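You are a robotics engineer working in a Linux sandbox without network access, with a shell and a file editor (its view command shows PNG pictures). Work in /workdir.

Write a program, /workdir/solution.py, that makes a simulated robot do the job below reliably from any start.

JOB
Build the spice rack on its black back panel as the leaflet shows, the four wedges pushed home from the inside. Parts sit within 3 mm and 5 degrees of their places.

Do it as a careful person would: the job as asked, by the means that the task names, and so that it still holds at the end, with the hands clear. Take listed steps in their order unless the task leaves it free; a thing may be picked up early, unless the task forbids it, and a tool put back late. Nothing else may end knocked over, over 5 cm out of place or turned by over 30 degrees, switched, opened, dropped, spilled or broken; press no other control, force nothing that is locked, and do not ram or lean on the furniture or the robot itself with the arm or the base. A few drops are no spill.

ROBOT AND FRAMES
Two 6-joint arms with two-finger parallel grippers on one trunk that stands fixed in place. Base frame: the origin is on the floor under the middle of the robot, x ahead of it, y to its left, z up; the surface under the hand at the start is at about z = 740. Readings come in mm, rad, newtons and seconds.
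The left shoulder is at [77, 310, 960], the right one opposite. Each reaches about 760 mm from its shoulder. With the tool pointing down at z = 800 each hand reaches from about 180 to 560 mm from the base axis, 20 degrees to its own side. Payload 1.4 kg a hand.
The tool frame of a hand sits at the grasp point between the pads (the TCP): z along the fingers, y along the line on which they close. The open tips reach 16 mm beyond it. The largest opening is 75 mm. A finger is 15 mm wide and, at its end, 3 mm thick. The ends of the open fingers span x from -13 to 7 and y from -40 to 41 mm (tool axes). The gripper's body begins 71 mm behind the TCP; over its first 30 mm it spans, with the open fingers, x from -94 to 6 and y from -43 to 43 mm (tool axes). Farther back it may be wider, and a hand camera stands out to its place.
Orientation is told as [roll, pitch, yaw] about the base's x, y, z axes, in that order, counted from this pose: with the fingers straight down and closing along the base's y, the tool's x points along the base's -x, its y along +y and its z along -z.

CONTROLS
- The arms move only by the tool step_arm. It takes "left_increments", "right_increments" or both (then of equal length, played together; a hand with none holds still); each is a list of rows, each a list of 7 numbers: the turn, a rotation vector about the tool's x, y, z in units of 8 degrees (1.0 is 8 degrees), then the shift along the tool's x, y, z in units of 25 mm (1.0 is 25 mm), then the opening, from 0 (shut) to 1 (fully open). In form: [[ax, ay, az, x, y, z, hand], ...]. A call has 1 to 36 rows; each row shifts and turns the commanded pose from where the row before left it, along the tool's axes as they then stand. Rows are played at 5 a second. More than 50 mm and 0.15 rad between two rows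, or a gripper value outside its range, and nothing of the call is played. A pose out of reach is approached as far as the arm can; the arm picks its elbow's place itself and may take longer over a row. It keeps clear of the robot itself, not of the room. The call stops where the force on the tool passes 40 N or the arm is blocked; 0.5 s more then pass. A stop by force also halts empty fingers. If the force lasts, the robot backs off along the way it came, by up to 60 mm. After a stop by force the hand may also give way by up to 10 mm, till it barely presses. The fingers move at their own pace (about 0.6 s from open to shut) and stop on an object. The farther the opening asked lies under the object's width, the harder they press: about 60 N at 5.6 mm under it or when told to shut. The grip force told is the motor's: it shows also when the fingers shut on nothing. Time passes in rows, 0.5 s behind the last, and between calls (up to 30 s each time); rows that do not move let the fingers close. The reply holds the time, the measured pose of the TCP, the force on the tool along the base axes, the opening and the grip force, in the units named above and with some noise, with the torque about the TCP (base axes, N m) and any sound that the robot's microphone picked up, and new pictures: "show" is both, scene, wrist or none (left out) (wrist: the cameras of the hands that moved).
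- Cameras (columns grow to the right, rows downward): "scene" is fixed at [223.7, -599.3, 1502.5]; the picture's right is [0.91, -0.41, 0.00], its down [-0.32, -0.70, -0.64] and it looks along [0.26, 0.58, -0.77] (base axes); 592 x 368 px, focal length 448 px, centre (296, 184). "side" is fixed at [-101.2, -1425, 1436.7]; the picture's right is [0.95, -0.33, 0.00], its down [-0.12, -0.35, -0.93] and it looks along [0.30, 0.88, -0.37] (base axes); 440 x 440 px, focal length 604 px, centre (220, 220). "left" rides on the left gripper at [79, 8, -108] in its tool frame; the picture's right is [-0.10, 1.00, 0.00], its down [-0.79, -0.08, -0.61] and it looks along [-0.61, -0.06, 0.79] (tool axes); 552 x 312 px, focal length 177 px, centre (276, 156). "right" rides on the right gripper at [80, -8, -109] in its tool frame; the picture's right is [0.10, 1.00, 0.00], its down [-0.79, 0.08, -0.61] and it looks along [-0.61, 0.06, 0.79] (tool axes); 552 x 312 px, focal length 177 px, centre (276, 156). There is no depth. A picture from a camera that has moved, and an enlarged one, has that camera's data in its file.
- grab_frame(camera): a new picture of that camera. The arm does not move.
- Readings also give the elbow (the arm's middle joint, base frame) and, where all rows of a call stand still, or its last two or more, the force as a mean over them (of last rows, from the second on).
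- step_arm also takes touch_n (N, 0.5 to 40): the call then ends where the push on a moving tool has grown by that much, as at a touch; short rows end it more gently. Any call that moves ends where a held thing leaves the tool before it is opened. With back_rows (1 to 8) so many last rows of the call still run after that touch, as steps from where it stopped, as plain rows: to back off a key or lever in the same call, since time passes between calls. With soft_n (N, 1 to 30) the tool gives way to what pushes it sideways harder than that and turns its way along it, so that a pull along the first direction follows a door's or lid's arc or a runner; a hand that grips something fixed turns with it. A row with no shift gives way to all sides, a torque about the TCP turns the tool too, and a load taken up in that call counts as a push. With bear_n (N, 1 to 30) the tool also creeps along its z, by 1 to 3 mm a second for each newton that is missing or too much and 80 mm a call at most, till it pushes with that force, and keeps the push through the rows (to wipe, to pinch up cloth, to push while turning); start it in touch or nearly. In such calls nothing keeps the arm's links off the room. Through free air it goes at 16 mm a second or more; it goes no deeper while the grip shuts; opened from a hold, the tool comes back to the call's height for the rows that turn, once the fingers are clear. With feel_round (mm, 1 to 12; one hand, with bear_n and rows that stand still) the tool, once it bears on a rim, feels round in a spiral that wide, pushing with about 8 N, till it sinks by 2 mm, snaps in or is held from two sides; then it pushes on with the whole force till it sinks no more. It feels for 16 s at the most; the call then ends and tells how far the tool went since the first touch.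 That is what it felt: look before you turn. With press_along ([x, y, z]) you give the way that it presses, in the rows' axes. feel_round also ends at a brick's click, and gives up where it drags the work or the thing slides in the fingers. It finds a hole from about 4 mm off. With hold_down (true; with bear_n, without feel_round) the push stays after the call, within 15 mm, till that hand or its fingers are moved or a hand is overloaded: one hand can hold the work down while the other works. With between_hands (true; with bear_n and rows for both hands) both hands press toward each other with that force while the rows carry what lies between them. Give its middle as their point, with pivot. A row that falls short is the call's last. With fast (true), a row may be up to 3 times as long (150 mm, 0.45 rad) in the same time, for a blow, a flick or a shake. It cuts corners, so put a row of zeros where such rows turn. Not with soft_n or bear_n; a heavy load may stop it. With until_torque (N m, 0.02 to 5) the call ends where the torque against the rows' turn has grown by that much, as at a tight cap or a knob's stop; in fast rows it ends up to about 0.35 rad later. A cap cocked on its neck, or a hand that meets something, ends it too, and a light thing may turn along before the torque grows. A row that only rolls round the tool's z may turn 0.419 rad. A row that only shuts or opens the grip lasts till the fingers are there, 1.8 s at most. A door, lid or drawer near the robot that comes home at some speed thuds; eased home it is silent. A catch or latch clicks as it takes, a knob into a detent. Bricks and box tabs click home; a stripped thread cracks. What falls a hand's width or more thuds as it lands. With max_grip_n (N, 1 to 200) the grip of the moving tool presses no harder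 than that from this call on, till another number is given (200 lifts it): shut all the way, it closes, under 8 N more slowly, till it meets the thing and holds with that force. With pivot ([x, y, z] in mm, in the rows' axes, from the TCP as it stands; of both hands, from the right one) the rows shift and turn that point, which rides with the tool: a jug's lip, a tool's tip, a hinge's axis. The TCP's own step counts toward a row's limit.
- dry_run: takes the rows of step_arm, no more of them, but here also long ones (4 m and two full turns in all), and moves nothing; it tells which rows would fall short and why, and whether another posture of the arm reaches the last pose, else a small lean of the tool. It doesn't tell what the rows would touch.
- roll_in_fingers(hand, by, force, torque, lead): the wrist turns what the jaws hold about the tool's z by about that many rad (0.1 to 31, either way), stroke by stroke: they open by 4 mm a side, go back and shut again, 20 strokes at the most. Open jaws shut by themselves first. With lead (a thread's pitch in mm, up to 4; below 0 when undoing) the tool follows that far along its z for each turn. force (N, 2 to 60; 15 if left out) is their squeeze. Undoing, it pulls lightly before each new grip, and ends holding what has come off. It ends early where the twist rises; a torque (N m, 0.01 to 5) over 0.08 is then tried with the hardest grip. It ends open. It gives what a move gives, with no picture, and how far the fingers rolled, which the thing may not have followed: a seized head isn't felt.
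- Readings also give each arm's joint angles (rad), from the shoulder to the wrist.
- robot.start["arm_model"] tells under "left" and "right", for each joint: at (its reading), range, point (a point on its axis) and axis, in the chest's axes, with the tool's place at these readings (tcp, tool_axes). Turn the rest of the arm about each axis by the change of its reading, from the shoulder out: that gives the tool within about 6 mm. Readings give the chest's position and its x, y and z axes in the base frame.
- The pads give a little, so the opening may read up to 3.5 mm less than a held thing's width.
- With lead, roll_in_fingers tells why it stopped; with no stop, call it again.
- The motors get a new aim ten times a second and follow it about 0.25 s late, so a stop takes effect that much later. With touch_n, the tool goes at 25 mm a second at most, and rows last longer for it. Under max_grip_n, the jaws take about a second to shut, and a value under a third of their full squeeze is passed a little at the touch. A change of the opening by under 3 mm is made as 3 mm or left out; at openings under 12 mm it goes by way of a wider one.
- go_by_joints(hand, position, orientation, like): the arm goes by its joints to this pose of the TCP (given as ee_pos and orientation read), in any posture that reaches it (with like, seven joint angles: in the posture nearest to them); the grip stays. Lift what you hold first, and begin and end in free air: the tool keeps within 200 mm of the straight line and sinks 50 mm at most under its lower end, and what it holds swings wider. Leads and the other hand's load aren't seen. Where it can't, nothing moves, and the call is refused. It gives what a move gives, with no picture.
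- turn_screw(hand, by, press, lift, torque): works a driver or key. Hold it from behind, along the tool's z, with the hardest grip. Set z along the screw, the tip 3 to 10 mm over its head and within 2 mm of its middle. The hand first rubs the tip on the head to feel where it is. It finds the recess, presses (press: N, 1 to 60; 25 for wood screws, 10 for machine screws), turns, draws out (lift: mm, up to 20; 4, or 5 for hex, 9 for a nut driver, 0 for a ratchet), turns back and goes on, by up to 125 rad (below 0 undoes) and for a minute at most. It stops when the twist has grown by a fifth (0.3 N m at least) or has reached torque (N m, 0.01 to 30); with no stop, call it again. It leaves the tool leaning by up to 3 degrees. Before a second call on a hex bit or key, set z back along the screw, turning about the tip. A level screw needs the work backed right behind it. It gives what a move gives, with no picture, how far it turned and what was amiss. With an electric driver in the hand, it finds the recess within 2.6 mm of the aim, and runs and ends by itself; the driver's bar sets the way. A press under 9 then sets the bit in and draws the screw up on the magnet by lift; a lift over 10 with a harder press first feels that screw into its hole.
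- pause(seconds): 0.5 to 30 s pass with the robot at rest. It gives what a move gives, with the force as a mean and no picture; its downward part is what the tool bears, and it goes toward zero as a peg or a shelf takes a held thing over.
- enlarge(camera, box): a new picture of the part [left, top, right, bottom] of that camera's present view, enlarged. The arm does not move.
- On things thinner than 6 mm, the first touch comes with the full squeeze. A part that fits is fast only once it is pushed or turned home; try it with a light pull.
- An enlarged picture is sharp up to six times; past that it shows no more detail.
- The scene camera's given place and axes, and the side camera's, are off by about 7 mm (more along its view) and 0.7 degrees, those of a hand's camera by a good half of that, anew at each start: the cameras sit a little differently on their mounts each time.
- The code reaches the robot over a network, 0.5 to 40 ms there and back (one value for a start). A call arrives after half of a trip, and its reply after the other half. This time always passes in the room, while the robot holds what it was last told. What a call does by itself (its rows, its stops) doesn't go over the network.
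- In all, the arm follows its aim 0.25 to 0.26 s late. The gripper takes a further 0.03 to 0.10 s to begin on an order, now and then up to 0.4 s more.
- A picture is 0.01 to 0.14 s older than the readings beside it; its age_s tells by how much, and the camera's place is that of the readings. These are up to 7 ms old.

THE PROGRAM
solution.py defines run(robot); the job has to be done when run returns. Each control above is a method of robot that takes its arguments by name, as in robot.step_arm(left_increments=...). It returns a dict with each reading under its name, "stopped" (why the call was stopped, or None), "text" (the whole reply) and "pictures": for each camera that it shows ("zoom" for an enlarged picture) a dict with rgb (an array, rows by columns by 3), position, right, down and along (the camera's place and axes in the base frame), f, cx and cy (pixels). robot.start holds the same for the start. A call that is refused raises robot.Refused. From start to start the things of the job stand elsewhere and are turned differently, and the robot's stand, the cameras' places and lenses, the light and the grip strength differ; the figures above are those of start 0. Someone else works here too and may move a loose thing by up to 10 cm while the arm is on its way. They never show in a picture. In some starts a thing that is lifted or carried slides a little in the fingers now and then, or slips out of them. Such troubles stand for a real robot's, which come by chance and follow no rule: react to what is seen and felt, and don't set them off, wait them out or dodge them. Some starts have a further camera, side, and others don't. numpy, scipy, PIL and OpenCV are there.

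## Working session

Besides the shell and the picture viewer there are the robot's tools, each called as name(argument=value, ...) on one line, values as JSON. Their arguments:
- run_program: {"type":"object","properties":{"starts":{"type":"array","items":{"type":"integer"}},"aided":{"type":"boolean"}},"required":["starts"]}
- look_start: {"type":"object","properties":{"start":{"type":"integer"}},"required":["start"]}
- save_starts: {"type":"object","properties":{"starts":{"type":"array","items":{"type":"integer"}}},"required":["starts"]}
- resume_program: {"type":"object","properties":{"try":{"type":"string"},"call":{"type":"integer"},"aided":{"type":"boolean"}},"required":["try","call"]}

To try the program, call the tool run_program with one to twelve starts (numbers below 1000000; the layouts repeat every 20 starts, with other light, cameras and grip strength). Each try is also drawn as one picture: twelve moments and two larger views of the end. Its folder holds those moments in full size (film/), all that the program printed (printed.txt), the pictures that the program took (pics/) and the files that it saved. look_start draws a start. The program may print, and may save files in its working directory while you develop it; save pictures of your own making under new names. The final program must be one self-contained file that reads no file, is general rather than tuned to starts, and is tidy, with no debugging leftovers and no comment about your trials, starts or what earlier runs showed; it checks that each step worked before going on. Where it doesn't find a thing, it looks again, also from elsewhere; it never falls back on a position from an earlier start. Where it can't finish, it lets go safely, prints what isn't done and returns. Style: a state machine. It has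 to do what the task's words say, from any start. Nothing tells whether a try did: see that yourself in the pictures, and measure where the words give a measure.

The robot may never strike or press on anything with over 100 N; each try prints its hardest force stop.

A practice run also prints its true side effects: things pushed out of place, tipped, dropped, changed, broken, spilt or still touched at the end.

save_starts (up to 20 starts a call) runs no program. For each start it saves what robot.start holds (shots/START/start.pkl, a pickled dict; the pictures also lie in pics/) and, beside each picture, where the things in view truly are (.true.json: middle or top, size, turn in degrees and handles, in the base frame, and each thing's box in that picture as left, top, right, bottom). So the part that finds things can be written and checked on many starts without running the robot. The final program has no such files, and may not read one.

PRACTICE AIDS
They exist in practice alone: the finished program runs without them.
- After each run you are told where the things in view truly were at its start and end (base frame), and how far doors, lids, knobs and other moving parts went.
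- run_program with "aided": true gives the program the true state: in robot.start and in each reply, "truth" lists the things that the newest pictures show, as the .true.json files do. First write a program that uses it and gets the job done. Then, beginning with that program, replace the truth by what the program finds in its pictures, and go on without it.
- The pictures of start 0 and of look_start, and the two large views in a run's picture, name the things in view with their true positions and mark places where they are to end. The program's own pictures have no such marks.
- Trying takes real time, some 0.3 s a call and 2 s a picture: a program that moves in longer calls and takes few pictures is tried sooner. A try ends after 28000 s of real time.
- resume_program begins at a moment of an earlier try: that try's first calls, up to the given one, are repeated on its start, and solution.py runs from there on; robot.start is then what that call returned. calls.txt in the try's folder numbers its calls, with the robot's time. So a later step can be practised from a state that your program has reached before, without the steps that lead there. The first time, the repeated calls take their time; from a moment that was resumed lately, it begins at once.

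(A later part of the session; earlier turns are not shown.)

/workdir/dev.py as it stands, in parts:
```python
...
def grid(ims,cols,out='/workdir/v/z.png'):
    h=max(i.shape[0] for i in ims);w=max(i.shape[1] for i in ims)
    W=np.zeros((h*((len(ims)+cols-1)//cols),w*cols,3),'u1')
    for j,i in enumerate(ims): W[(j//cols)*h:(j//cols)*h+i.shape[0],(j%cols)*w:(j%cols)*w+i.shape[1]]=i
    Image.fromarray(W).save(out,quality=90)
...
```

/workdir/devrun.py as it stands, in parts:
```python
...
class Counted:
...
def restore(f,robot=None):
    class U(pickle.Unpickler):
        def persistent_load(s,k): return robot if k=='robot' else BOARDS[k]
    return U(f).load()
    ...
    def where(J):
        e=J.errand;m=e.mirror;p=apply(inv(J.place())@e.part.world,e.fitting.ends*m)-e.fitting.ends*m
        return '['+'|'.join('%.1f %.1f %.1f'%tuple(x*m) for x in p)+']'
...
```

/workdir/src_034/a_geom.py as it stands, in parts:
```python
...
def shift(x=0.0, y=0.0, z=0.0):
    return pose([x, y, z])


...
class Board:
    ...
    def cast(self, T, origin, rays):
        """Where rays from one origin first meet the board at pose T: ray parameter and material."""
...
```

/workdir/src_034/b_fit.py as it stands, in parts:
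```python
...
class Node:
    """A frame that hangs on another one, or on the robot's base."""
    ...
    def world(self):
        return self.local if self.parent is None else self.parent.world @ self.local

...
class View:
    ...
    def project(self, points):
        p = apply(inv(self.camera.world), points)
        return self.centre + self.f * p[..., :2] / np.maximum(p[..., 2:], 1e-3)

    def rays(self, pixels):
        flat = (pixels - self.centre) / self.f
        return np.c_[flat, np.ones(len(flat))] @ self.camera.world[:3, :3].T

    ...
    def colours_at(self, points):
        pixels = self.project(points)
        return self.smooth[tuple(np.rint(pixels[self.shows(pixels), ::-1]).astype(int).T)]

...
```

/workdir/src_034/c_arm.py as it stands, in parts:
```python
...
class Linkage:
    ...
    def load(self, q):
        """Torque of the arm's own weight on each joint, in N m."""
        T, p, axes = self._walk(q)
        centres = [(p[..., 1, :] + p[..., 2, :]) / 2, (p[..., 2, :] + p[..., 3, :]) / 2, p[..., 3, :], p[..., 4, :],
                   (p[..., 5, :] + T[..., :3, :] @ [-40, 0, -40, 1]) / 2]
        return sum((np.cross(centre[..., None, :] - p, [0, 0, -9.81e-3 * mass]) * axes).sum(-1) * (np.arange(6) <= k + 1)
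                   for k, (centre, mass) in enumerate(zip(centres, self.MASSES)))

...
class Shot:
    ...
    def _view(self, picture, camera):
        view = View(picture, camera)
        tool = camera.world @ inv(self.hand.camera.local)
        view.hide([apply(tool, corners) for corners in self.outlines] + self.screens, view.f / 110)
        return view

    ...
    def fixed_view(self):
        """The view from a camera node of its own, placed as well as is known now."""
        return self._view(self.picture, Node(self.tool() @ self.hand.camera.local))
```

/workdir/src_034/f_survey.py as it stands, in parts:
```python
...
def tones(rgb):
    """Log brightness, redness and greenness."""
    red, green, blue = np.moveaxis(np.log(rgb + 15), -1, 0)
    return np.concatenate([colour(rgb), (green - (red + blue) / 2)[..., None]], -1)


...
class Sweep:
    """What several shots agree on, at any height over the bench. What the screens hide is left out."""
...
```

run_program(starts=[100,102,103,104,106,107,109,111,113,114,117,118], aided=true)

```text
start 100: the program ran to its end; ended at 647 s after 685 calls; force stops 0; side effects: none; picture: runs/035_start100/film.png
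truly, at the start (base frame, mm): spice rack back middle [499.0, -40.0, 746.0], turned -95.0 degrees; birch side panel middle [500.0, 210.0, 795.0], turned 0.0 degrees; white shelf strip middle [500.0, -215.0, 776.0], turned 0.0 degrees; oak guard rail middle [328.0, 114.0, 744.0], turned 103.0 degrees; walnut wedge middle [645.0, 256.0, 751.0], turned 160.0 degrees; walnut wedge middle [620.0, 310.0, 751.0], turned -15.0 degrees; birch side panel middle [500.0, 155.0, 795.0], turned 0.0 degrees; white shelf strip middle [500.0, -270.0, 776.0], turned 0.0 degrees; oak guard rail middle [309.0, -202.0, 744.0], turned -82.0 degrees; walnut wedge middle [488.0, -335.0, 751.0], turned -18.0 degrees; walnut wedge middle [647.0, -79.0, 751.0], turned 67.0 degrees; black divider middle [500.0, 265.0, 776.0], turned 0.0 degrees; green rocker switch middle [360.0, 510.0, 760.0], turned -90.0 degrees; white rocker switch middle [440.0, 510.0, 760.0], turned -90.0 degrees; clear fuse cover middle [335.0, 630.0, 752.0], turned -90.0 degrees; yellow rocker switch middle [520.0, 510.0, 760.0], turned -90.0 degrees
truly, at the end (base frame, mm): spice rack back middle [414.0, -32.0, 746.0], turned -90.0 degrees; birch side panel middle [415.0, 68.0, 790.0], turned -1.0 degrees; white shelf strip middle [429.0, -33.0, 782.0], turned 90.0 degrees; oak guard rail middle [463.0, -83.0, 800.0], turned 43.0 degrees; walnut wedge middle [605.0, 192.0, 744.0], turned 155.0 degrees; walnut wedge middle [398.0, 43.0, 756.0], turned 36.0 degrees; birch side panel middle [413.0, -132.0, 790.0], turned -1.0 degrees; white shelf strip middle [339.0, -32.0, 782.0], turned 90.0 degrees; oak guard rail middle [397.0, 208.0, 753.0], turned 60.0 degrees; walnut wedge middle [466.0, -229.0, 750.0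], turned -5.0 degrees; walnut wedge middle [540.0, -66.0, 751.0], turned 90.0 degrees; black divider middle [384.0, -32.0, 782.0], turned -1.0 degrees; green rocker switch middle [360.0, 510.0, 760.0], turned -90.0 degrees; blue plug middle [297.0, -521.0, 747.0], turned 0.0 degrees; blue plug middle [342.0, -521.0, 747.0], turned 0.0 degrees; green plug middle [382.0, -521.0, 747.0], turned 0.0 degrees
back_offs 0 again 0 | Not done: 2 x rail, 4 x wedge | END c685 5 mounted; real 27 min cpu 137 s

start 102: the program ran to its end; ended at 685 s after 746 calls; force stops 0; side effects: none; picture: runs/035_start102/film.png
truly, at the start (base frame, mm): spice rack back middle [530.0, -10.0, 746.0], turned 93.0 degrees; birch side panel middle [500.0, 210.0, 795.0], turned 0.0 degrees; white shelf strip middle [500.0, -215.0, 776.0], turned 0.0 degrees; oak guard rail middle [321.0, 122.0, 744.0], turned -104.0 degrees; walnut wedge middle [384.0, 324.0, 751.0], turned 114.0 degrees; walnut wedge middle [667.0, 199.0, 751.0], turned -18.0 degrees; birch side panel middle [500.0, 155.0, 795.0], turned 0.0 degrees; white shelf strip middle [500.0, -270.0, 776.0], turned 0.0 degrees; oak guard rail middle [318.0, -216.0, 744.0], turned 86.0 degrees; walnut wedge middle [303.0, -388.0, 751.0], turned -104.0 degrees; walnut wedge middle [385.0, -374.0, 751.0], turned 50.0 degrees; black divider middle [500.0, 265.0, 776.0], turned 0.0 degrees; blue plug middle [297.0, -521.0, 747.0], turned 0.0 degrees; blue plug middle [342.0, -521.0, 747.0], turned 0.0 degrees; green plug middle [382.0, -521.0, 747.0], turned 0.0 degrees; green plug middle [427.0, -521.0, 747.0], turned 0.0 degrees
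truly, at the end (base frame, mm): spice rack back middle [409.0, -35.0, 746.0], turned 90.0 degrees; birch side panel middle [408.0, -135.0, 790.0], turned 180.0 degrees; white shelf strip middle [483.0, -35.0, 782.0], turned 90.0 degrees; oak guard rail middle [524.0, -256.0, 772.0], turned 154.0 degrees; walnut wedge middle [404.0, 275.0, 751.0], turned 119.0 degrees; walnut wedge middle [600.0, 195.0, 744.0], turned -83.0 degrees; birch side panel middle [409.0, 65.0, 790.0], turned 180.0 degrees; white shelf strip middle [393.0, -34.0, 782.0], turned 90.0 degrees; oak guard rail middle [505.0, 150.0, 772.0], turned 162.0 degrees; walnut wedge middle [411.0, -313.0, 751.0], turned -114.0 degrees; walnut wedge middle [322.0, -194.0, 744.0], turned -150.0 degrees; black divider middle [438.0, -34.0, 782.0], turned 0.0 degrees; blue plug middle [297.0, -521.0, 747.0], turned 0.0 degrees; blue plug middle [342.0, -521.0, 747.0], turned 0.0 degrees; green plug middle [382.0, -521.0, 747.0], turned 0.0 degrees; green plug middle [427.0, -521.0, 747.0], turned 0.0 degrees
back_offs 0 again 0 | Not done: 2 x rail, 4 x wedge | END c746 5 mounted; real 30 min cpu 152 s

start 103: the program ran to its end; ended at 524 s after 601 calls; force stops 0; side effects: none; picture: runs/035_start103/film.png
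truly, at the start (base frame, mm): spice rack back middle [462.0, -14.0, 746.0], turned -91.0 degrees; birch side panel middle [450.0, 210.0, 795.0], turned 0.0 degrees; white shelf strip middle [450.0, -215.0, 776.0], turned 0.0 degrees; oak guard rail middle [278.0, 142.0, 744.0], turned -87.0 degrees; walnut wedge middle [289.0, 347.0, 751.0], turned 77.0 degrees; walnut wedge middle [591.0, 291.0, 751.0], turned -119.0 degrees; birch side panel middle [450.0, 155.0, 795.0], turned 0.0 degrees; white shelf strip middle [450.0, -270.0, 776.0], turned 0.0 degrees; oak guard rail middle [275.0, -205.0, 744.0], turned -84.0 degrees; walnut wedge middle [581.0, -181.0, 751.0], turned -6.0 degrees; walnut wedge middle [452.0, -393.0, 751.0], turned -31.0 degrees; black divider middle [450.0, 265.0, 776.0], turned 0.0 degrees; green rocker switch middle [310.0, 510.0, 760.0], turned -90.0 degrees; white rocker switch middle [390.0, 510.0, 760.0], turned -90.0 degrees; clear fuse cover middle [285.0, 630.0, 752.0], turned -90.0 degrees; yellow rocker switch middle [470.0, 510.0, 760.0], turned -90.0 degrees
truly, at the end (base frame, mm): spice rack back middle [417.0, -32.0, 746.0], turned -91.0 degrees; birch side panel middle [418.0, 68.0, 790.0], turned -1.0 degrees; white shelf strip middle [342.0, -31.0, 782.0], turned 89.0 degrees; oak guard rail middle [314.0, 113.0, 752.0], turned -107.0 degrees; walnut wedge middle [400.0, 232.0, 757.0], turned 92.0 degrees; walnut wedge middle [528.0, 245.0, 750.0], turned 177.0 degrees; birch side panel middle [415.0, -132.0, 790.0], turned -1.0 degrees; white shelf strip middle [432.0, -32.0, 782.0], turned 89.0 degrees; oak guard rail middle [311.0, -214.0, 744.0], turned -75.0 degrees; walnut wedge middle [487.0, -159.0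, 763.0], turned 5.0 degrees; walnut wedge middle [371.0, 28.0, 756.0], turned 172.0 degrees; black divider middle [387.0, -32.0, 782.0], turned -1.0 degrees; green rocker switch middle [310.0, 510.0, 760.0], turned -90.0 degrees; white rocker switch middle [390.0, 510.0, 760.0], turned -90.0 degrees; blue plug middle [292.0, -521.0, 747.0], turned 0.0 degrees; green plug middle [332.0, -521.0, 747.0], turned 0.0 degrees
back_offs 0 again 0 | Not done: 2 x rail, 4 x wedge | END c601 5 mounted; real 23 min cpu 118 s

start 104: the program ran to its end; ended at 654 s after 717 calls; force stops 0; side effects: none; picture: runs/035_start104/film.png
truly, at the start (base frame, mm): spice rack back middle [526.0, -18.0, 746.0], turned -86.0 degrees; birch side panel middle [500.0, 210.0, 795.0], turned 0.0 degrees; white shelf strip middle [500.0, -215.0, 776.0], turned 0.0 degrees; oak guard rail middle [312.0, 116.0, 744.0], turned -102.0 degrees; walnut wedge middle [659.0, 339.0, 751.0], turned 7.0 degrees; walnut wedge middle [530.0, 345.0, 751.0], turned -93.0 degrees; birch side panel middle [500.0, 155.0, 795.0], turned 0.0 degrees; white shelf strip middle [500.0, -270.0, 776.0], turned 0.0 degrees; oak guard rail middle [341.0, -267.0, 744.0], turned 91.0 degrees; walnut wedge middle [391.0, 4.0, 751.0], turned -93.0 degrees; walnut wedge middle [639.0, -181.0, 751.0], turned 172.0 degrees; black divider middle [500.0, 265.0, 776.0], turned 0.0 degrees; green rocker switch middle [360.0, 510.0, 760.0], turned -90.0 degrees; blue plug middle [297.0, -521.0, 747.0], turned 0.0 degrees; blue plug middle [342.0, -521.0, 747.0], turned 0.0 degrees; green plug middle [382.0, -521.0, 747.0], turned 0.0 degrees
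truly, at the end (base frame, mm): spice rack back middle [409.0, -34.0, 746.0], turned -90.0 degrees; birch side panel middle [409.0, 66.0, 790.0], turned 0.0 degrees; white shelf strip middle [424.0, -34.0, 782.0], turned 90.0 degrees; oak guard rail middle [528.0, -246.0, 772.0], turned 158.0 degrees; walnut wedge middle [573.0, 111.0, 744.0], turned -89.0 degrees; walnut wedge middle [494.0, 174.0, 781.0], turned -92.0 degrees; birch side panel middle [409.0, -134.0, 790.0], turned 0.0 degrees; white shelf strip middle [334.0, -34.0, 782.0], turned 90.0 degrees; oak guard rail middle [368.0, -307.0, 744.0], turned -76.0 degrees; walnut wedge middle [389.0, 86.0, 756.0], turned -167.0 degrees; walnut wedge middle [477.0, -62.0, 756.0], turned -162.0 degrees; black divider middle [379.0, -34.0, 782.0], turned 0.0 degrees; green rocker switch middle [360.0, 510.0, 760.0], turned -90.0 degrees; blue plug middle [297.0, -521.0, 747.0], turned 0.0 degrees; blue plug middle [342.0, -521.0, 747.0], turned 0.0 degrees; green plug middle [382.0, -521.0, 747.0], turned 0.0 degrees
back_offs 0 again 0 | Not done: 2 x rail, 4 x wedge | END c717 5 mounted; real 27 min cpu 142 s

start 106: the program ran to its end; ended at 673 s after 724 calls; force stops 1, the hardest at 40 N; side effects: none; picture: runs/035_start106/film.png
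truly, at the start (base frame, mm): spice rack back middle [454.0, -25.0, 746.0], turned -99.0 degrees; birch side panel middle [450.0, 210.0, 795.0], turned 0.0 degrees; white shelf strip middle [450.0, -215.0, 776.0], turned 0.0 degrees; oak guard rail middle [277.0, 123.0, 744.0], turned -84.0 degrees; walnut wedge middle [567.0, 324.0, 751.0], turned 72.0 degrees; walnut wedge middle [477.0, 328.0, 751.0], turned -9.0 degrees; birch side panel middle [450.0, 155.0, 795.0], turned 0.0 degrees; white shelf strip middle [450.0, -270.0, 776.0], turned 0.0 degrees; oak guard rail middle [276.0, -249.0, 744.0], turned 87.0 degrees; walnut wedge middle [293.0, -71.0, 751.0], turned 73.0 degrees; walnut wedge middle [564.0, -381.0, 751.0], turned 108.0 degrees; black divider middle [450.0, 265.0, 776.0], turned 0.0 degrees; green rocker switch middle [310.0, 510.0, 760.0], turned -90.0 degrees; white rocker switch middle [390.0, 510.0, 760.0], turned -90.0 degrees; clear fuse cover middle [285.0, 630.0, 752.0], turned -90.0 degrees; yellow rocker switch middle [470.0, 510.0, 760.0], turned -90.0 degrees
truly, at the end (base frame, mm): spice rack back middle [411.0, -36.0, 746.0], turned -90.0 degrees; birch side panel middle [411.0, 63.0, 790.0], turned 0.0 degrees; white shelf strip middle [426.0, -36.0, 782.0], turned 90.0 degrees; oak guard rail middle [428.0, -306.0, 748.0], turned 173.0 degrees; walnut wedge middle [569.0, 190.0, 744.0], turned -174.0 degrees; walnut wedge middle [481.0, 300.0, 744.0], turned 2.0 degrees; birch side panel middle [410.0, -137.0, 790.0], turned 0.0 degrees; white shelf strip middle [336.0, -36.0, 782.0], turned 90.0 degrees; oak guard rail middle [282.0, -249.0, 744.0], turned 85.0 degrees; walnut wedge middle [344.0, 239.0, 744.0],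 turned 49.0 degrees; walnut wedge middle [557.0, -201.0, 744.0], turned 55.0 degrees; black divider middle [381.0, -36.0, 782.0], turned 0.0 degrees; green rocker switch middle [310.0, 510.0, 760.0], turned -90.0 degrees; white rocker switch middle [390.0, 510.0, 760.0], turned -90.0 degrees; blue plug middle [292.0, -521.0, 747.0], turned 0.0 degrees; green plug middle [332.0, -521.0, 747.0], turned 0.0 degrees
back_offs 0 again 0 | Not done: 2 x rail, 4 x wedge | END c724 5 mounted; real 29 min cpu 149 s

start 107: the program ran to its end; ended at 574 s after 639 calls; force stops 0; side effects: none; picture: runs/035_start107/film.png
truly, at the start (base frame, mm): spice rack back middle [528.0, -33.0, 746.0], turned -101.0 degrees; birch side panel middle [500.0, 210.0, 795.0], turned 0.0 degrees; white shelf strip middle [500.0, -215.0, 776.0], turned 0.0 degrees; oak guard rail middle [610.0, 311.0, 744.0], turned 177.0 degrees; walnut wedge middle [367.0, 252.0, 751.0], turned -81.0 degrees; walnut wedge middle [539.0, 368.0, 751.0], turned -155.0 degrees; birch side panel middle [500.0, 155.0, 795.0], turned 0.0 degrees; white shelf strip middle [500.0, -270.0, 776.0], turned 0.0 degrees; oak guard rail middle [324.0, -38.0, 744.0], turned 67.0 degrees; walnut wedge middle [475.0, -367.0, 751.0], turned 4.0 degrees; walnut wedge middle [511.0, -424.0, 751.0], turned -64.0 degrees; black divider middle [500.0, 265.0, 776.0], turned 0.0 degrees; green rocker switch middle [360.0, 510.0, 760.0], turned -90.0 degrees; clear fuse cover middle [335.0, 630.0, 752.0], turned -90.0 degrees; white rocker switch middle [440.0, 510.0, 760.0], turned -90.0 degrees; yellow rocker switch middle [520.0, 510.0, 760.0], turned -90.0 degrees
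truly, at the end (base frame, mm): spice rack back middle [414.0, -35.0, 746.0], turned -91.0 degrees; birch side panel middle [415.0, 65.0, 790.0], turned -1.0 degrees; white shelf strip middle [428.0, -35.0, 782.0], turned 89.0 degrees; oak guard rail middle [565.0, 300.0, 748.0], turned 166.0 degrees; walnut wedge middle [385.0, 93.0, 756.0], turned -28.0 degrees; walnut wedge middle [630.0, 219.0, 744.0], turned 27.0 degrees; birch side panel middle [413.0, -135.0, 790.0], turned -1.0 degrees; white shelf strip middle [339.0, -34.0, 782.0], turned 89.0 degrees; oak guard rail middle [385.0, -314.0, 744.0], turned -89.0 degrees; walnut wedge middle [462.0, -248.0, 757.0], turned 19.0 degrees; walnut wedge middle [517.0, -369.0, 751.0], turned -59.0 degrees; black divider middle [384.0, -35.0, 782.0], turned 0.0 degrees; green rocker switch middle [360.0, 510.0, 760.0], turned -90.0 degrees; blue plug middle [297.0, -521.0, 747.0], turned 0.0 degrees; blue plug middle [342.0, -521.0, 747.0], turned 0.0 degrees; green plug middle [382.0, -521.0, 747.0], turned 0.0 degrees
back_offs 0 again 0 | Not done: 2 x rail, 4 x wedge | END c639 5 mounted; real 25 min cpu 119 s

start 109: the program ran to its end; ended at 646 s after 717 calls; force stops 0; side effects: none; picture: runs/035_start109/film.png
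truly, at the start (base frame, mm): spice rack back middle [524.0, -26.0, 746.0], turned -91.0 degrees; birch side panel middle [500.0, 210.0, 795.0], turned 0.0 degrees; white shelf strip middle [500.0, -215.0, 776.0], turned 0.0 degrees; oak guard rail middle [331.0, 78.0, 744.0], turned -82.0 degrees; walnut wedge middle [408.0, 336.0, 751.0], turned -141.0 degrees; walnut wedge middle [675.0, 216.0, 751.0], turned -42.0 degrees; birch side panel middle [500.0, 155.0, 795.0], turned 0.0 degrees; white shelf strip middle [500.0, -270.0, 776.0], turned 0.0 degrees; oak guard rail middle [334.0, -193.0, 744.0], turned -85.0 degrees; walnut wedge middle [616.0, -366.0, 751.0], turned 86.0 degrees; walnut wedge middle [440.0, -343.0, 751.0], turned 156.0 degrees; black divider middle [500.0, 265.0, 776.0], turned 0.0 degrees; blue plug middle [297.0, -521.0, 747.0], turned 0.0 degrees; blue plug middle [342.0, -521.0, 747.0], turned 0.0 degrees; green plug middle [382.0, -521.0, 747.0], turned 0.0 degrees; green plug middle [427.0, -521.0, 747.0], turned 0.0 degrees
truly, at the end (base frame, mm): spice rack back middle [411.0, -33.0, 746.0], turned -90.0 degrees; birch side panel middle [411.0, 67.0, 790.0], turned 0.0 degrees; white shelf strip middle [426.0, -32.0, 782.0], turned 90.0 degrees; oak guard rail middle [442.0, -329.0, 748.0], turned -168.0 degrees; walnut wedge middle [430.0, 227.0, 750.0], turned -144.0 degrees; walnut wedge middle [464.0, -7.0, 756.0], turned -26.0 degrees; birch side panel middle [411.0, -133.0, 790.0], turned 0.0 degrees; white shelf strip middle [336.0, -33.0, 782.0], turned 90.0 degrees; oak guard rail middle [532.0, 183.0, 772.0], turned -21.0 degrees; walnut wedge middle [579.0, -264.0, 748.0], turned 106.0 degrees; walnut wedge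 middle [449.0, -284.0, 757.0], turned 161.0 degrees; black divider middle [381.0, -32.0, 782.0], turned 0.0 degrees; green rocker switch middle [360.0, 510.0, 760.0], turned -90.0 degrees; blue plug middle [297.0, -521.0, 747.0], turned 0.0 degrees; blue plug middle [342.0, -521.0, 747.0], turned 0.0 degrees; green plug middle [382.0, -521.0, 747.0], turned 0.0 degrees
back_offs 0 again 0 | Not done: 2 x rail, 4 x wedge | END c717 5 mounted; real 27 min cpu 125 s

start 111: the program ran to its end; ended at 644 s after 697 calls; force stops 0; side effects: none; picture: runs/035_start111/film.png
truly, at the start (base frame, mm): spice rack back middle [539.0, -89.0, 746.0], turned -88.0 degrees; birch side panel middle [500.0, 160.0, 795.0], turned 0.0 degrees; white shelf strip middle [500.0, -265.0, 776.0], turned 0.0 degrees; oak guard rail middle [317.0, 42.0, 744.0], turned 101.0 degrees; walnut wedge middle [337.0, 268.0, 751.0], turned 64.0 degrees; walnut wedge middle [443.0, 277.0, 751.0], turned 47.0 degrees; birch side panel middle [500.0, 105.0, 795.0], turned 0.0 degrees; white shelf strip middle [500.0, -320.0, 776.0], turned 0.0 degrees; oak guard rail middle [306.0, -230.0, 744.0], turned -95.0 degrees; walnut wedge middle [461.0, -393.0, 751.0], turned 119.0 degrees; walnut wedge middle [581.0, -406.0, 751.0], turned 99.0 degrees; black divider middle [500.0, 215.0, 776.0], turned 0.0 degrees; green rocker switch middle [360.0, 460.0, 760.0], turned -90.0 degrees; white rocker switch middle [440.0, 460.0, 760.0], turned -90.0 degrees; clear fuse cover middle [335.0, 580.0, 752.0], turned -90.0 degrees; yellow rocker switch middle [520.0, 460.0, 760.0], turned -90.0 degrees
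truly, at the end (base frame, mm): spice rack back middle [382.0, -83.0, 746.0], turned -90.0 degrees; birch side panel middle [383.0, 17.0, 790.0], turned -1.0 degrees; white shelf strip middle [397.0, -83.0, 782.0], turned 90.0 degrees; oak guard rail middle [404.0, 135.0, 766.0], turned -129.0 degrees; walnut wedge middle [377.0, -32.0, 756.0], turned -99.0 degrees; walnut wedge middle [349.0, -29.0, 763.0], turned 47.0 degrees; birch side panel middle [381.0, -183.0, 790.0], turned -1.0 degrees; white shelf strip middle [307.0, -82.0, 782.0], turned 90.0 degrees; oak guard rail middle [341.0, -406.0, 744.0], turned 91.0 degrees; walnut wedge middle [432.0, -250.0, 757.0], turned 112.0 degrees; walnut wedge middle [568.0, -315.0, 750.0], turned 99.0 degrees; black divider middle [352.0, -82.0, 782.0], turned -1.0 degrees; white rocker switch middle [440.0, 460.0, 760.0], turned -90.0 degrees; blue plug middle [297.0, -571.0, 747.0], turned 0.0 degrees; clear fuse cover middle [335.0, 580.0, 752.0], turned -90.0 degrees; blue plug middle [342.0, -571.0, 747.0], turned 0.0 degrees
back_offs 0 again 0 | Not done: 2 x rail, 4 x wedge | END c697 5 mounted; real 27 min cpu 131 s

start 113: the program ran to its end; ended at 673 s after 713 calls; force stops 0; side effects: none; picture: runs/035_start113/film.png
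truly, at the start (base frame, mm): spice rack back middle [542.0, -24.0, 746.0], turned -93.0 degrees; birch side panel middle [500.0, 210.0, 795.0], turned 0.0 degrees; white shelf strip middle [500.0, -215.0, 776.0], turned 0.0 degrees; oak guard rail middle [335.0, 208.0, 744.0], turned -99.0 degrees; walnut wedge middle [505.0, 336.0, 751.0], turned 36.0 degrees; walnut wedge middle [671.0, 273.0, 751.0], turned -49.0 degrees; birch side panel middle [500.0, 155.0, 795.0], turned 0.0 degrees; white shelf strip middle [500.0, -270.0, 776.0], turned 0.0 degrees; oak guard rail middle [332.0, -284.0, 744.0], turned 85.0 degrees; walnut wedge middle [437.0, -329.0, 751.0], turned -19.0 degrees; walnut wedge middle [382.0, -117.0, 751.0], turned 147.0 degrees; black divider middle [500.0, 265.0, 776.0], turned 0.0 degrees; green rocker switch middle [360.0, 510.0, 760.0], turned -90.0 degrees; clear fuse cover middle [335.0, 630.0, 752.0], turned -90.0 degrees; white rocker switch middle [440.0, 510.0, 760.0], turned -90.0 degrees; yellow rocker switch middle [520.0, 510.0, 760.0], turned -90.0 degrees
truly, at the end (base frame, mm): spice rack back middle [419.0, -34.0, 746.0], turned -90.0 degrees; birch side panel middle [419.0, 66.0, 790.0], turned 0.0 degrees; white shelf strip middle [434.0, -34.0, 782.0], turned 90.0 degrees; oak guard rail middle [390.0, 218.0, 749.0], turned 61.0 degrees; walnut wedge middle [497.0, 210.0, 779.0], turned 29.0 degrees; walnut wedge middle [381.0, 7.0, 763.0], turned -5.0 degrees; birch side panel middle [418.0, -134.0, 790.0], turned 0.0 degrees; white shelf strip middle [344.0, -33.0, 782.0], turned 90.0 degrees; oak guard rail middle [531.0, -157.0, 755.0], turned 11.0 degrees; walnut wedge middle [436.0, -264.0, 750.0],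 turned -39.0 degrees; walnut wedge middle [374.0, -388.0, 751.0], turned 128.0 degrees; black divider middle [389.0, -34.0, 782.0], turned 0.0 degrees; green rocker switch middle [360.0, 510.0, 760.0], turned -90.0 degrees; blue plug middle [297.0, -521.0, 747.0], turned 0.0 degrees; blue plug middle [342.0, -521.0, 747.0], turned 0.0 degrees; green plug middle [382.0, -521.0, 747.0], turned 0.0 degrees
back_offs 0 again 0 | Not done: 2 x rail, 4 x wedge | END c713 5 mounted; real 29 min cpu 144 s

start 114: the program ran to its end; ended at 661 s after 680 calls; force stops 0; side effects: none; picture: runs/035_start114/film.png
truly, at the start (base frame, mm): spice rack back middle [479.0, -37.0, 746.0], turned -94.0 degrees; birch side panel middle [450.0, 210.0, 795.0], turned 0.0 degrees; white shelf strip middle [450.0, -215.0, 776.0], turned 0.0 degrees; oak guard rail middle [291.0, 88.0, 744.0], turned 92.0 degrees; walnut wedge middle [641.0, 319.0, 751.0], turned 134.0 degrees; walnut wedge middle [322.0, 354.0, 751.0], turned 131.0 degrees; birch side panel middle [450.0, 155.0, 795.0], turned 0.0 degrees; white shelf strip middle [450.0, -270.0, 776.0], turned 0.0 degrees; oak guard rail middle [260.0, -291.0, 744.0], turned -84.0 degrees; walnut wedge middle [270.0, -120.0, 751.0], turned 42.0 degrees; walnut wedge middle [344.0, -322.0, 751.0], turned -32.0 degrees; black divider middle [450.0, 265.0, 776.0], turned 0.0 degrees; green rocker switch middle [310.0, 510.0, 760.0], turned -90.0 degrees; white rocker switch middle [390.0, 510.0, 760.0], turned -90.0 degrees; clear fuse cover middle [285.0, 630.0, 752.0], turned -90.0 degrees; yellow rocker switch middle [470.0, 510.0, 760.0], turned -90.0 degrees
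truly, at the end (base frame, mm): spice rack back middle [417.0, -28.0, 746.0], turned -88.0 degrees; birch side panel middle [415.0, 72.0, 790.0], turned 2.0 degrees; white shelf strip middle [342.0, -30.0, 782.0], turned 91.0 degrees; oak guard rail middle [465.0, -322.0, 757.0], turned 10.0 degrees; walnut wedge middle [552.0, 153.0, 744.0], turned -96.0 degrees; walnut wedge middle [453.0, 118.0, 744.0], turned 3.0 degrees; birch side panel middle [420.0, -128.0, 790.0], turned 2.0 degrees; white shelf strip middle [432.0, -28.0, 782.0], turned 91.0 degrees; oak guard rail middle [350.0, -246.0, 785.0], turned -78.0 degrees; walnut wedge middle [391.0, -71.0, 756.0], turned -163.0 degrees; walnut wedge middle [360.0, -76.0, 758.0], turned -109.0 degrees; black divider middle [387.0, -29.0, 782.0], turned 1.0 degrees; green rocker switch middle [310.0, 510.0, 760.0], turned -90.0 degrees; white rocker switch middle [390.0, 510.0, 760.0], turned -90.0 degrees; blue plug middle [292.0, -521.0, 747.0], turned 0.0 degrees; green plug middle [332.0, -521.0, 747.0], turned 0.0 degrees
back_offs 0 again 0 | Setback: a rail is not where it was | Not done: 2 x rail, 4 x wedge | END c680 5 mounted; real 27 min cpu 157 s

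start 117: the program ran to its end; ended at 579 s after 643 calls; force stops 0; side effects: none; picture: runs/035_start117/film.png
truly, at the start (base frame, mm): spice rack back middle [489.0, -35.0, 746.0], turned -88.0 degrees; birch side panel middle [450.0, 210.0, 795.0], turned 0.0 degrees; white shelf strip middle [450.0, -215.0, 776.0], turned 0.0 degrees; oak guard rail middle [278.0, 103.0, 744.0], turned 73.0 degrees; walnut wedge middle [302.0, 356.0, 751.0], turned 114.0 degrees; walnut wedge middle [428.0, 334.0, 751.0], turned 162.0 degrees; birch side panel middle [450.0, 155.0, 795.0], turned 0.0 degrees; white shelf strip middle [450.0, -270.0, 776.0], turned 0.0 degrees; oak guard rail middle [260.0, -169.0, 744.0], turned -93.0 degrees; walnut wedge middle [477.0, -420.0, 751.0], turned 70.0 degrees; walnut wedge middle [385.0, -416.0, 751.0], turned -109.0 degrees; black divider middle [450.0, 265.0, 776.0], turned 0.0 degrees; green plug middle [332.0, -521.0, 747.0], turned 0.0 degrees; blue plug middle [292.0, -521.0, 747.0], turned 0.0 degrees; green plug middle [377.0, -521.0, 747.0], turned 0.0 degrees; blue plug middle [247.0, -521.0, 747.0], turned 0.0 degrees
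truly, at the end (base frame, mm): spice rack back middle [417.0, -27.0, 746.0], turned -89.0 degrees; birch side panel middle [415.0, 73.0, 790.0], turned 1.0 degrees; white shelf strip middle [432.0, -27.0, 782.0], turned 91.0 degrees; oak guard rail middle [487.0, 21.0, 794.0], turned 139.0 degrees; walnut wedge middle [271.0, 272.0, 744.0], turned -180.0 degrees; walnut wedge middle [467.0, 241.0, 772.0], turned -102.0 degrees; birch side panel middle [420.0, -128.0, 790.0], turned 1.0 degrees; white shelf strip middle [343.0, -29.0, 782.0], turned 91.0 degrees; oak guard rail middle [306.0, -171.0, 751.0], turned -86.0 degrees; walnut wedge middle [482.0, -420.0, 751.0], turned 71.0 degrees; walnut wedge middle [380.0, -167.0, 753.0], turned 98.0 degrees; black divider middle [387.0, -28.0, 782.0], turned 1.0 degrees; green rocker switch middle [310.0, 510.0, 760.0], turned -90.0 degrees; blue plug middle [292.0, -521.0, 747.0], turned 0.0 degrees; green plug middle [332.0, -521.0, 747.0], turned 0.0 degrees; blue plug middle [247.0, -521.0, 747.0], turned 0.0 degrees
back_offs 0 again 0 | Not done: 2 x rail, 4 x wedge | END c643 5 mounted; real 25 min cpu 117 s

start 118: the program ran to its end; ended at 723 s after 729 calls; force stops 0; side effects: none; picture: runs/035_start118/film.png
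truly, at the start (base frame, mm): spice rack back middle [509.0, -72.0, 746.0], turned -91.0 degrees; birch side panel middle [500.0, 160.0, 795.0], turned 0.0 degrees; white shelf strip middle [500.0, -265.0, 776.0], turned 0.0 degrees; oak guard rail middle [311.0, 48.0, 744.0], turned -102.0 degrees; walnut wedge middle [678.0, 206.0, 751.0], turned -8.0 degrees; walnut wedge middle [475.0, 281.0, 751.0], turned -76.0 degrees; birch side panel middle [500.0, 105.0, 795.0], turned 0.0 degrees; white shelf strip middle [500.0, -320.0, 776.0], turned 0.0 degrees; oak guard rail middle [321.0, -261.0, 744.0], turned -92.0 degrees; walnut wedge middle [419.0, -420.0, 751.0], turned -159.0 degrees; walnut wedge middle [426.0, -235.0, 751.0], turned 166.0 degrees; black divider middle [500.0, 215.0, 776.0], turned 0.0 degrees; green rocker switch middle [360.0, 460.0, 760.0], turned -90.0 degrees; white rocker switch middle [440.0, 460.0, 760.0], turned -90.0 degrees; clear fuse cover middle [335.0, 580.0, 752.0], turned -90.0 degrees; yellow rocker switch middle [520.0, 460.0, 760.0], turned -90.0 degrees
truly, at the end (base frame, mm): spice rack back middle [390.0, -82.0, 746.0], turned -90.0 degrees; birch side panel middle [390.0, 18.0, 790.0], turned -1.0 degrees; white shelf strip middle [404.0, -82.0, 782.0], turned 89.0 degrees; oak guard rail middle [379.0, 126.0, 766.0], turned 33.0 degrees; walnut wedge middle [640.0, 116.0, 751.0], turned 0.0 degrees; walnut wedge middle [454.0, 190.0, 751.0], turned -3.0 degrees; birch side panel middle [389.0, -182.0, 790.0], turned -1.0 degrees; white shelf strip middle [314.0, -81.0, 782.0], turned 90.0 degrees; oak guard rail middle [318.0, -363.0, 744.0], turned 91.0 degrees; walnut wedge middle [365.0, -275.0, 763.0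], turned -137.0 degrees; walnut wedge middle [392.0, -208.0, 763.0], turned 176.0 degrees; black divider middle [359.0, -81.0, 782.0], turned -1.0 degrees; green rocker switch middle [360.0, 460.0, 760.0], turned -90.0 degrees; white rocker switch middle [440.0, 460.0, 760.0], turned -90.0 degrees; blue plug middle [297.0, -571.0, 747.0], turned 0.0 degrees; clear fuse cover middle [335.0, 580.0, 752.0], turned -90.0 degrees
back_offs 0 again 0 | Setback: a wedge cannot be found | Not done: 2 x rail, 4 x wedge | END c729 5 mounted; real 29 min cpu 163 s
```

```bash
cd /workdir; export OMP_NUM_THREADS=1 OPENBLAS_NUM_THREADS=1; cat > fd.py <<'E'
"""fallen-part data of run 035"""
from devrun import *
STARTS=[100,102,103,104,106,107,109,111,113,114,117,118]
def fdata(s):
    W,plan,S1,S2,zooms,truth=restore(open(f'/workdir/runs/035_start{s}/D.pkl','rb'))
    out=[]
    for t in truth:
        c=np.array(t['centre'],float);b=WEDGE if 'wedge' in t['name'] else RAIL
        if not any(b is o[0] and np.linalg.norm(c-o[1])<5 for o in out): out.append((b,c,t))
    return W,plan,S1,S2,zooms,out
E
cat > t21.py <<'E'
from fd import *
ims=[]
for s in STARTS:
    W,plan,S1,S2,zooms,truth=fdata(s)
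    for b,c,t in truth:
        if b is not WEDGE: continue
        best=None
        for sh,z in zip(S2,zooms):
            v=sh.fixed_view();o=v.camera.world[:3,3];d=np.linalg.norm(c-o)
            for cc,p in z:
                if np.linalg.norm(cc-c)<5 and (1-cast(W.things,o,(c+[0,0,3]-o)[None])[0][0])*d<3 and (best is None or d<best[0]): best=(d,sh._view(p,v.camera))
        im=np.zeros((150,160,3),'u1')
        if best:
            d,v=best;r=int(40*v.f/d);im=cv2.resize(cv2.getRectSubPix(v.rgb,(2*r,int(2*r*15/16)),tuple(v.project(c))),(160,150),interpolation=cv2.INTER_AREA)[::-1,::-1].copy()
        cv2.putText(im,'%d z%d t%s'%(s,c[2],t['tilt']),(2,12),0,.45,(255,255,0),1);ims.append(im)
grid(ims,8)
E
python3 t21.py; grep -h "DROP\|SKIP" runs/035_start*/log.txt | awk '{printf "%s %s/%s z%s; ", $2,$4,$6,$NF}'
```

```text
wedge 4/12 z850.]; wedge 14/15 z865.]; wedge 2/13 z817.]; wedge 4/8 z837.]; rail 11/13 z890.]; rail 3/10 z861.]; wedge 2/12 z819.]; wedge 5/12 z846.]; wedge 3/13 z847.]; wedge 5/11 z846.]; rail 6/13 z851.]; rail 6/14 z864.]; wedge 5/10 z868.]; wedge 11/13 z892.]; wedge 5/13 z844.]; wedge 3/14 z848.]; rail 3/13 z887.]; rail 5/12 z934.]; wedge 5/9 z873.]; wedge 6/16 z843.]; wedge 7/9 z863.]; wedge 6/15 z861.]; rail 5/14 z848.]; a is/where zwas; wedge 3/12 z826.]; wedge 2/14 z820.]; wedge 4/14 z846.]; wedge 5/13 z856.]; rail 6/14 z871.]; the arm/stopped: zone; wedge 5/10 z860.]; wedge 4/12 z850.]; wedge 5/14 z838.]; wedge 2/15 z813.]; rail 4/11 z860.]; rail 3/15 z839.]; wedge 2/10 z820.]; wedge 4/13 z831.]; wedge 10/12 z875.]; wedge 3/13 z825.]; rail 3/12 z819.]; rail 5/13 z854.]; wedge 11/13 z891.]; wedge 9/12 z889.]; wedge 5/11 z848.]; wedge 3/13 z828.]; rail 4/9 z865.]; rail 3/12 z853.]; wedge 3/14 z819.]; wedge 2/11 z825.]; wedge 4/13 z831.]; wedge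 14/17 z885.]; rail 3/11 z858.]; rail 6/12 z854.]; wedge 7/8 z865.]; wedge 8/13 z879.]; wedge 8/12 z910.]; wedge 6/15 z860.]; rail 4/11 z864.]; rail 2/13 z811.]; wedge 3/12 z825.]; wedge 3/13 z829.]; a is/where zwas; wedge 7/12 z862.]; rail 6/9 z883.]; rail 4/10 z856.]; wedge 5/12 z864.]; wedge 4/10 z870.]; wedge 3/12 z803.]; wedge 5/12 z863.]; rail 5/10 z869.]; rail 3/12 z853.]; 
```

View /workdir/v/z.png

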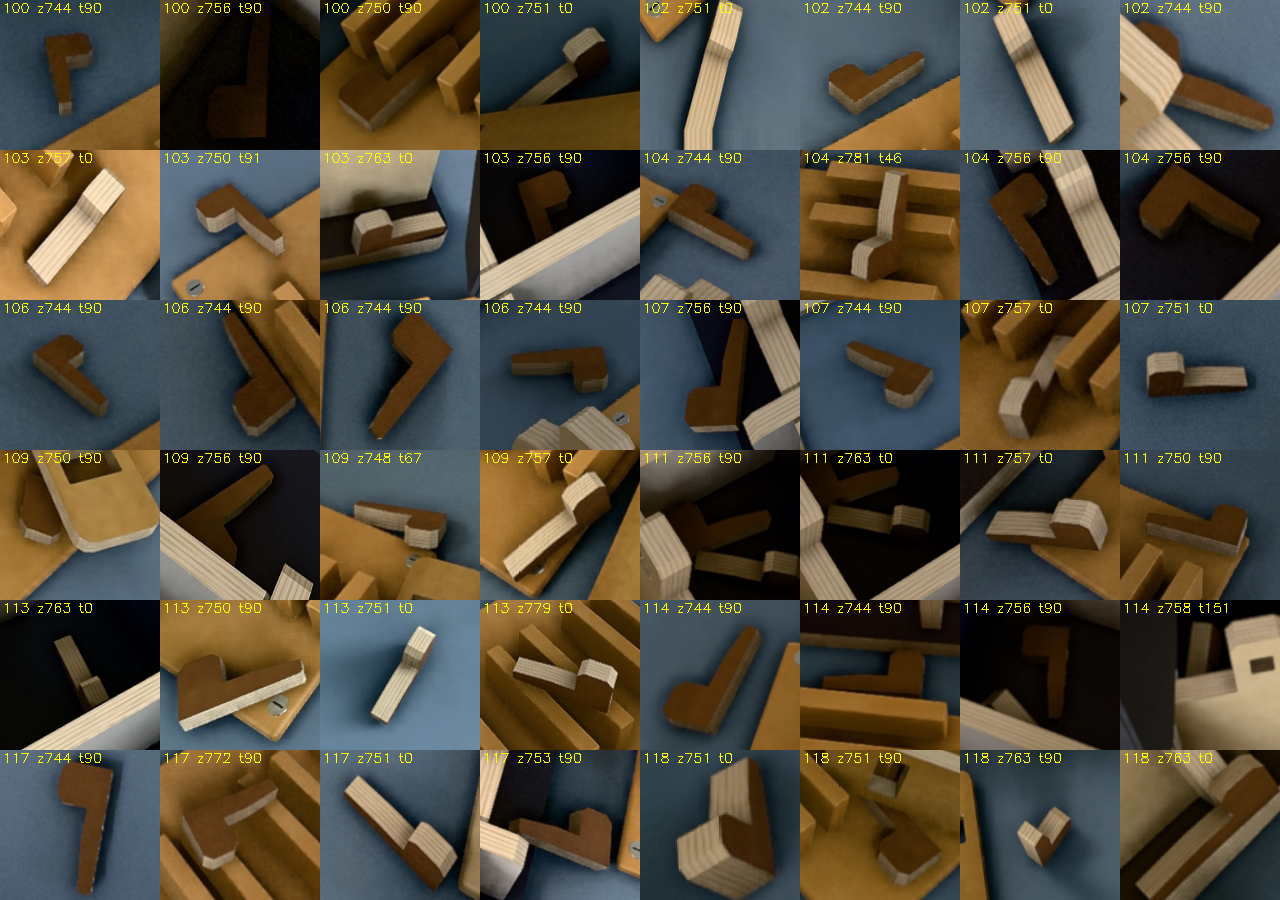

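```bash
cd /workdir; export OMP_NUM_THREADS=1 OPENBLAS_NUM_THREADS=1; cat > t22.py <<'E'
from fd import *
rows=[]
for s in STARTS:
    W,plan,S1,S2,zooms,truth=fdata(s);things=[t for t in W.things if t.board is not LEAFLET];extra=[]
    for b,c,t in truth:
        if t['tilt']==0 and (b is RAIL or 1): extra.append(Node(shift(*c)@shift(z=.5*(b is RAIL))@rot('z',t['yaw']),None,b))
    for hand in W.hands:
        shots=[x for x in S1+S2 if x.hand is hand];views=[x.fixed_view() for x in shots]
        middle=np.dstack([Sweep.CELLS,np.full(Sweep.CELLS.shape[:2],740.)])[60:260:4,100:500:4].reshape(-1,3)
        rgb=np.vstack([v.colours_at(middle) for v in views]);blue=rgb[:,2]-rgb[:,0];ref=np.median(tones(rgb[blue>np.median(blue)]),axis=0)
        for v in views:
            px=np.indices((552,312)).reshape(2,-1).T.astype(float);o=v.camera.world[:3,3];r=v.rays(px)
            h,m=cast(things+extra,o,r);he,me=cast(extra,o,r);P=o+r*np.minimum(h,1e4)[:,None]
            isw=np.zeros(len(m),bool)
            for e in extra:
                if e.board is WEDGE: isw|=np.abs(e.board.cast(e.world,o,r)[0]-h)<1e-6
            m=np.where(isw&(m==PLY),8,m).reshape(552,312).T.astype('u1')
            ok=(cv2.erode(m,np.ones((3,3),'u1'))==cv2.dilate(m,np.ones((3,3),'u1')))&(v.hidden==0)&((P[:,0]>260)&(P[:,0]<640)&(np.abs(P[:,1]+30)<380)).reshape(552,312).T
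            T=tones(v.smooth)-ref
            for k in range(9):
                x=T[ok&(m==k)]
                if len(x): x=x[np.random.default_rng(0).choice(len(x),min(len(x),150),replace=False)];rows.append(np.c_[x,np.full(len(x),k),np.full(len(x),s),np.full(len(x),ref[0])])
        print(s,hand.name,ref,flush=True)
np.save('v/tones.npy',np.vstack(rows))
E
timeout 570 python3 t22.py 2>&1 | tr '\n' ';'
```

```text
/workdir/t22.py:16: RuntimeWarning: invalid value encountered in subtract;  if e.board is WEDGE: isw|=np.abs(e.board.cast(e.world,o,r)[0]-h)<1e-6;100 left [ 4.48 -0.36  0.04];100 right [ 4.61 -0.34  0.05];102 left [ 4.55 -0.3   0.04];102 right [ 4.64 -0.29  0.02];103 left [ 4.67 -0.37  0.03];103 right [ 4.8  -0.36  0.02];104 left [ 4.54 -0.34  0.02];104 right [ 4.61 -0.32  0.02];106 left [ 4.5  -0.34  0.04];106 right [ 4.43 -0.38  0.03];107 left [ 4.61 -0.4   0.02];107 right [ 4.56 -0.33  0.03];109 left [ 4.75 -0.32  0.03];109 right [ 4.72 -0.24  0.04];111 left [ 4.46 -0.31  0.02];111 right [ 4.39 -0.31  0.03];113 left [ 4.76 -0.36  0.04];113 right [ 4.82 -0.37  0.04];114 left [ 4.52 -0.29  0.04];114 right [ 4.44 -0.32  0.03];117 left [ 4.64 -0.35  0.02];117 right [ 4.62 -0.32  0.02];118 left [ 4.48 -0.35  0.05];118 right [ 4.56 -0.27  0.04];
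```

```bash
cd /workdir; python3 - <<'E'
import numpy as np,cv2
from PIL import Image
D=np.load('v/tones.npy');N='BENCH PLY NAVY BIRCH WHITE OAK WALNUT UNK WRIM'.split()
col=[(80,120,255),(200,200,120),(120,0,200),(0,200,200),(255,255,255),(255,170,0),(255,0,0),(0,0,0),(0,255,0)]
im=np.zeros((450,1350,3),'u1')
P=D[np.random.default_rng(0).permutation(len(D))]
for k,n in enumerate(N):
    x=D[D[:,3]==k]
    if len(x): print(n,len(x),'p10/50/90',*[np.percentile(x[:,i],[10,50,90]).round(2) for i in range(3)])
for k in (0,2,4,3,1,5,8,6):
    for l,r,g in P[P[:,3]==k][:2500,:3]:
        for j,(u,v) in enumerate([((r+.4)/2,(l+2)/3.2),((r+.4)/2,(g+.25)/.5),((l+2)/3.2,(g+.25)/.5)]):
            if 0<u<1 and 0<v<1: im[449-int(v*449),j*450+int(u*449)]=col[k]
Image.fromarray(cv2.dilate(im,np.ones((2,2),'u1'))).save('v/z.png')
E
```

```text
BENCH 43050 p10/50/90 [-0.35  0.    0.18] [-0.07  0.    0.15] [-0.01  0.    0.04]
PLY 43018 p10/50/90 [-0.08  0.44  0.61] [0.58 0.63 0.77] [0.   0.01 0.04]
NAVY 43050 p10/50/90 [-1.76 -1.47 -1.04] [-0.04  0.4   0.82] [-0.18 -0.08  0.01]
BIRCH 41427 p10/50/90 [-0.74 -0.15  0.35] [0.67 0.91 1.22] [0.03 0.08 0.19]
WHITE 38746 p10/50/90 [-0.61 -0.01  0.3 ] [0.39 0.46 0.66] [-0.03 -0.01  0.02]
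OAK 43050 p10/50/90 [-0.75 -0.07  0.18] [1.08 1.38 1.77] [0.07 0.17 0.31]
WALNUT 3126 p10/50/90 [-1.42 -0.84 -0.36] [0.62 1.32 1.74] [-0.07  0.1   0.22]
WRIM 9317 p10/50/90 [-0.49  0.3   0.56] [0.57 0.66 1.02] [-0.    0.01  0.12]
```

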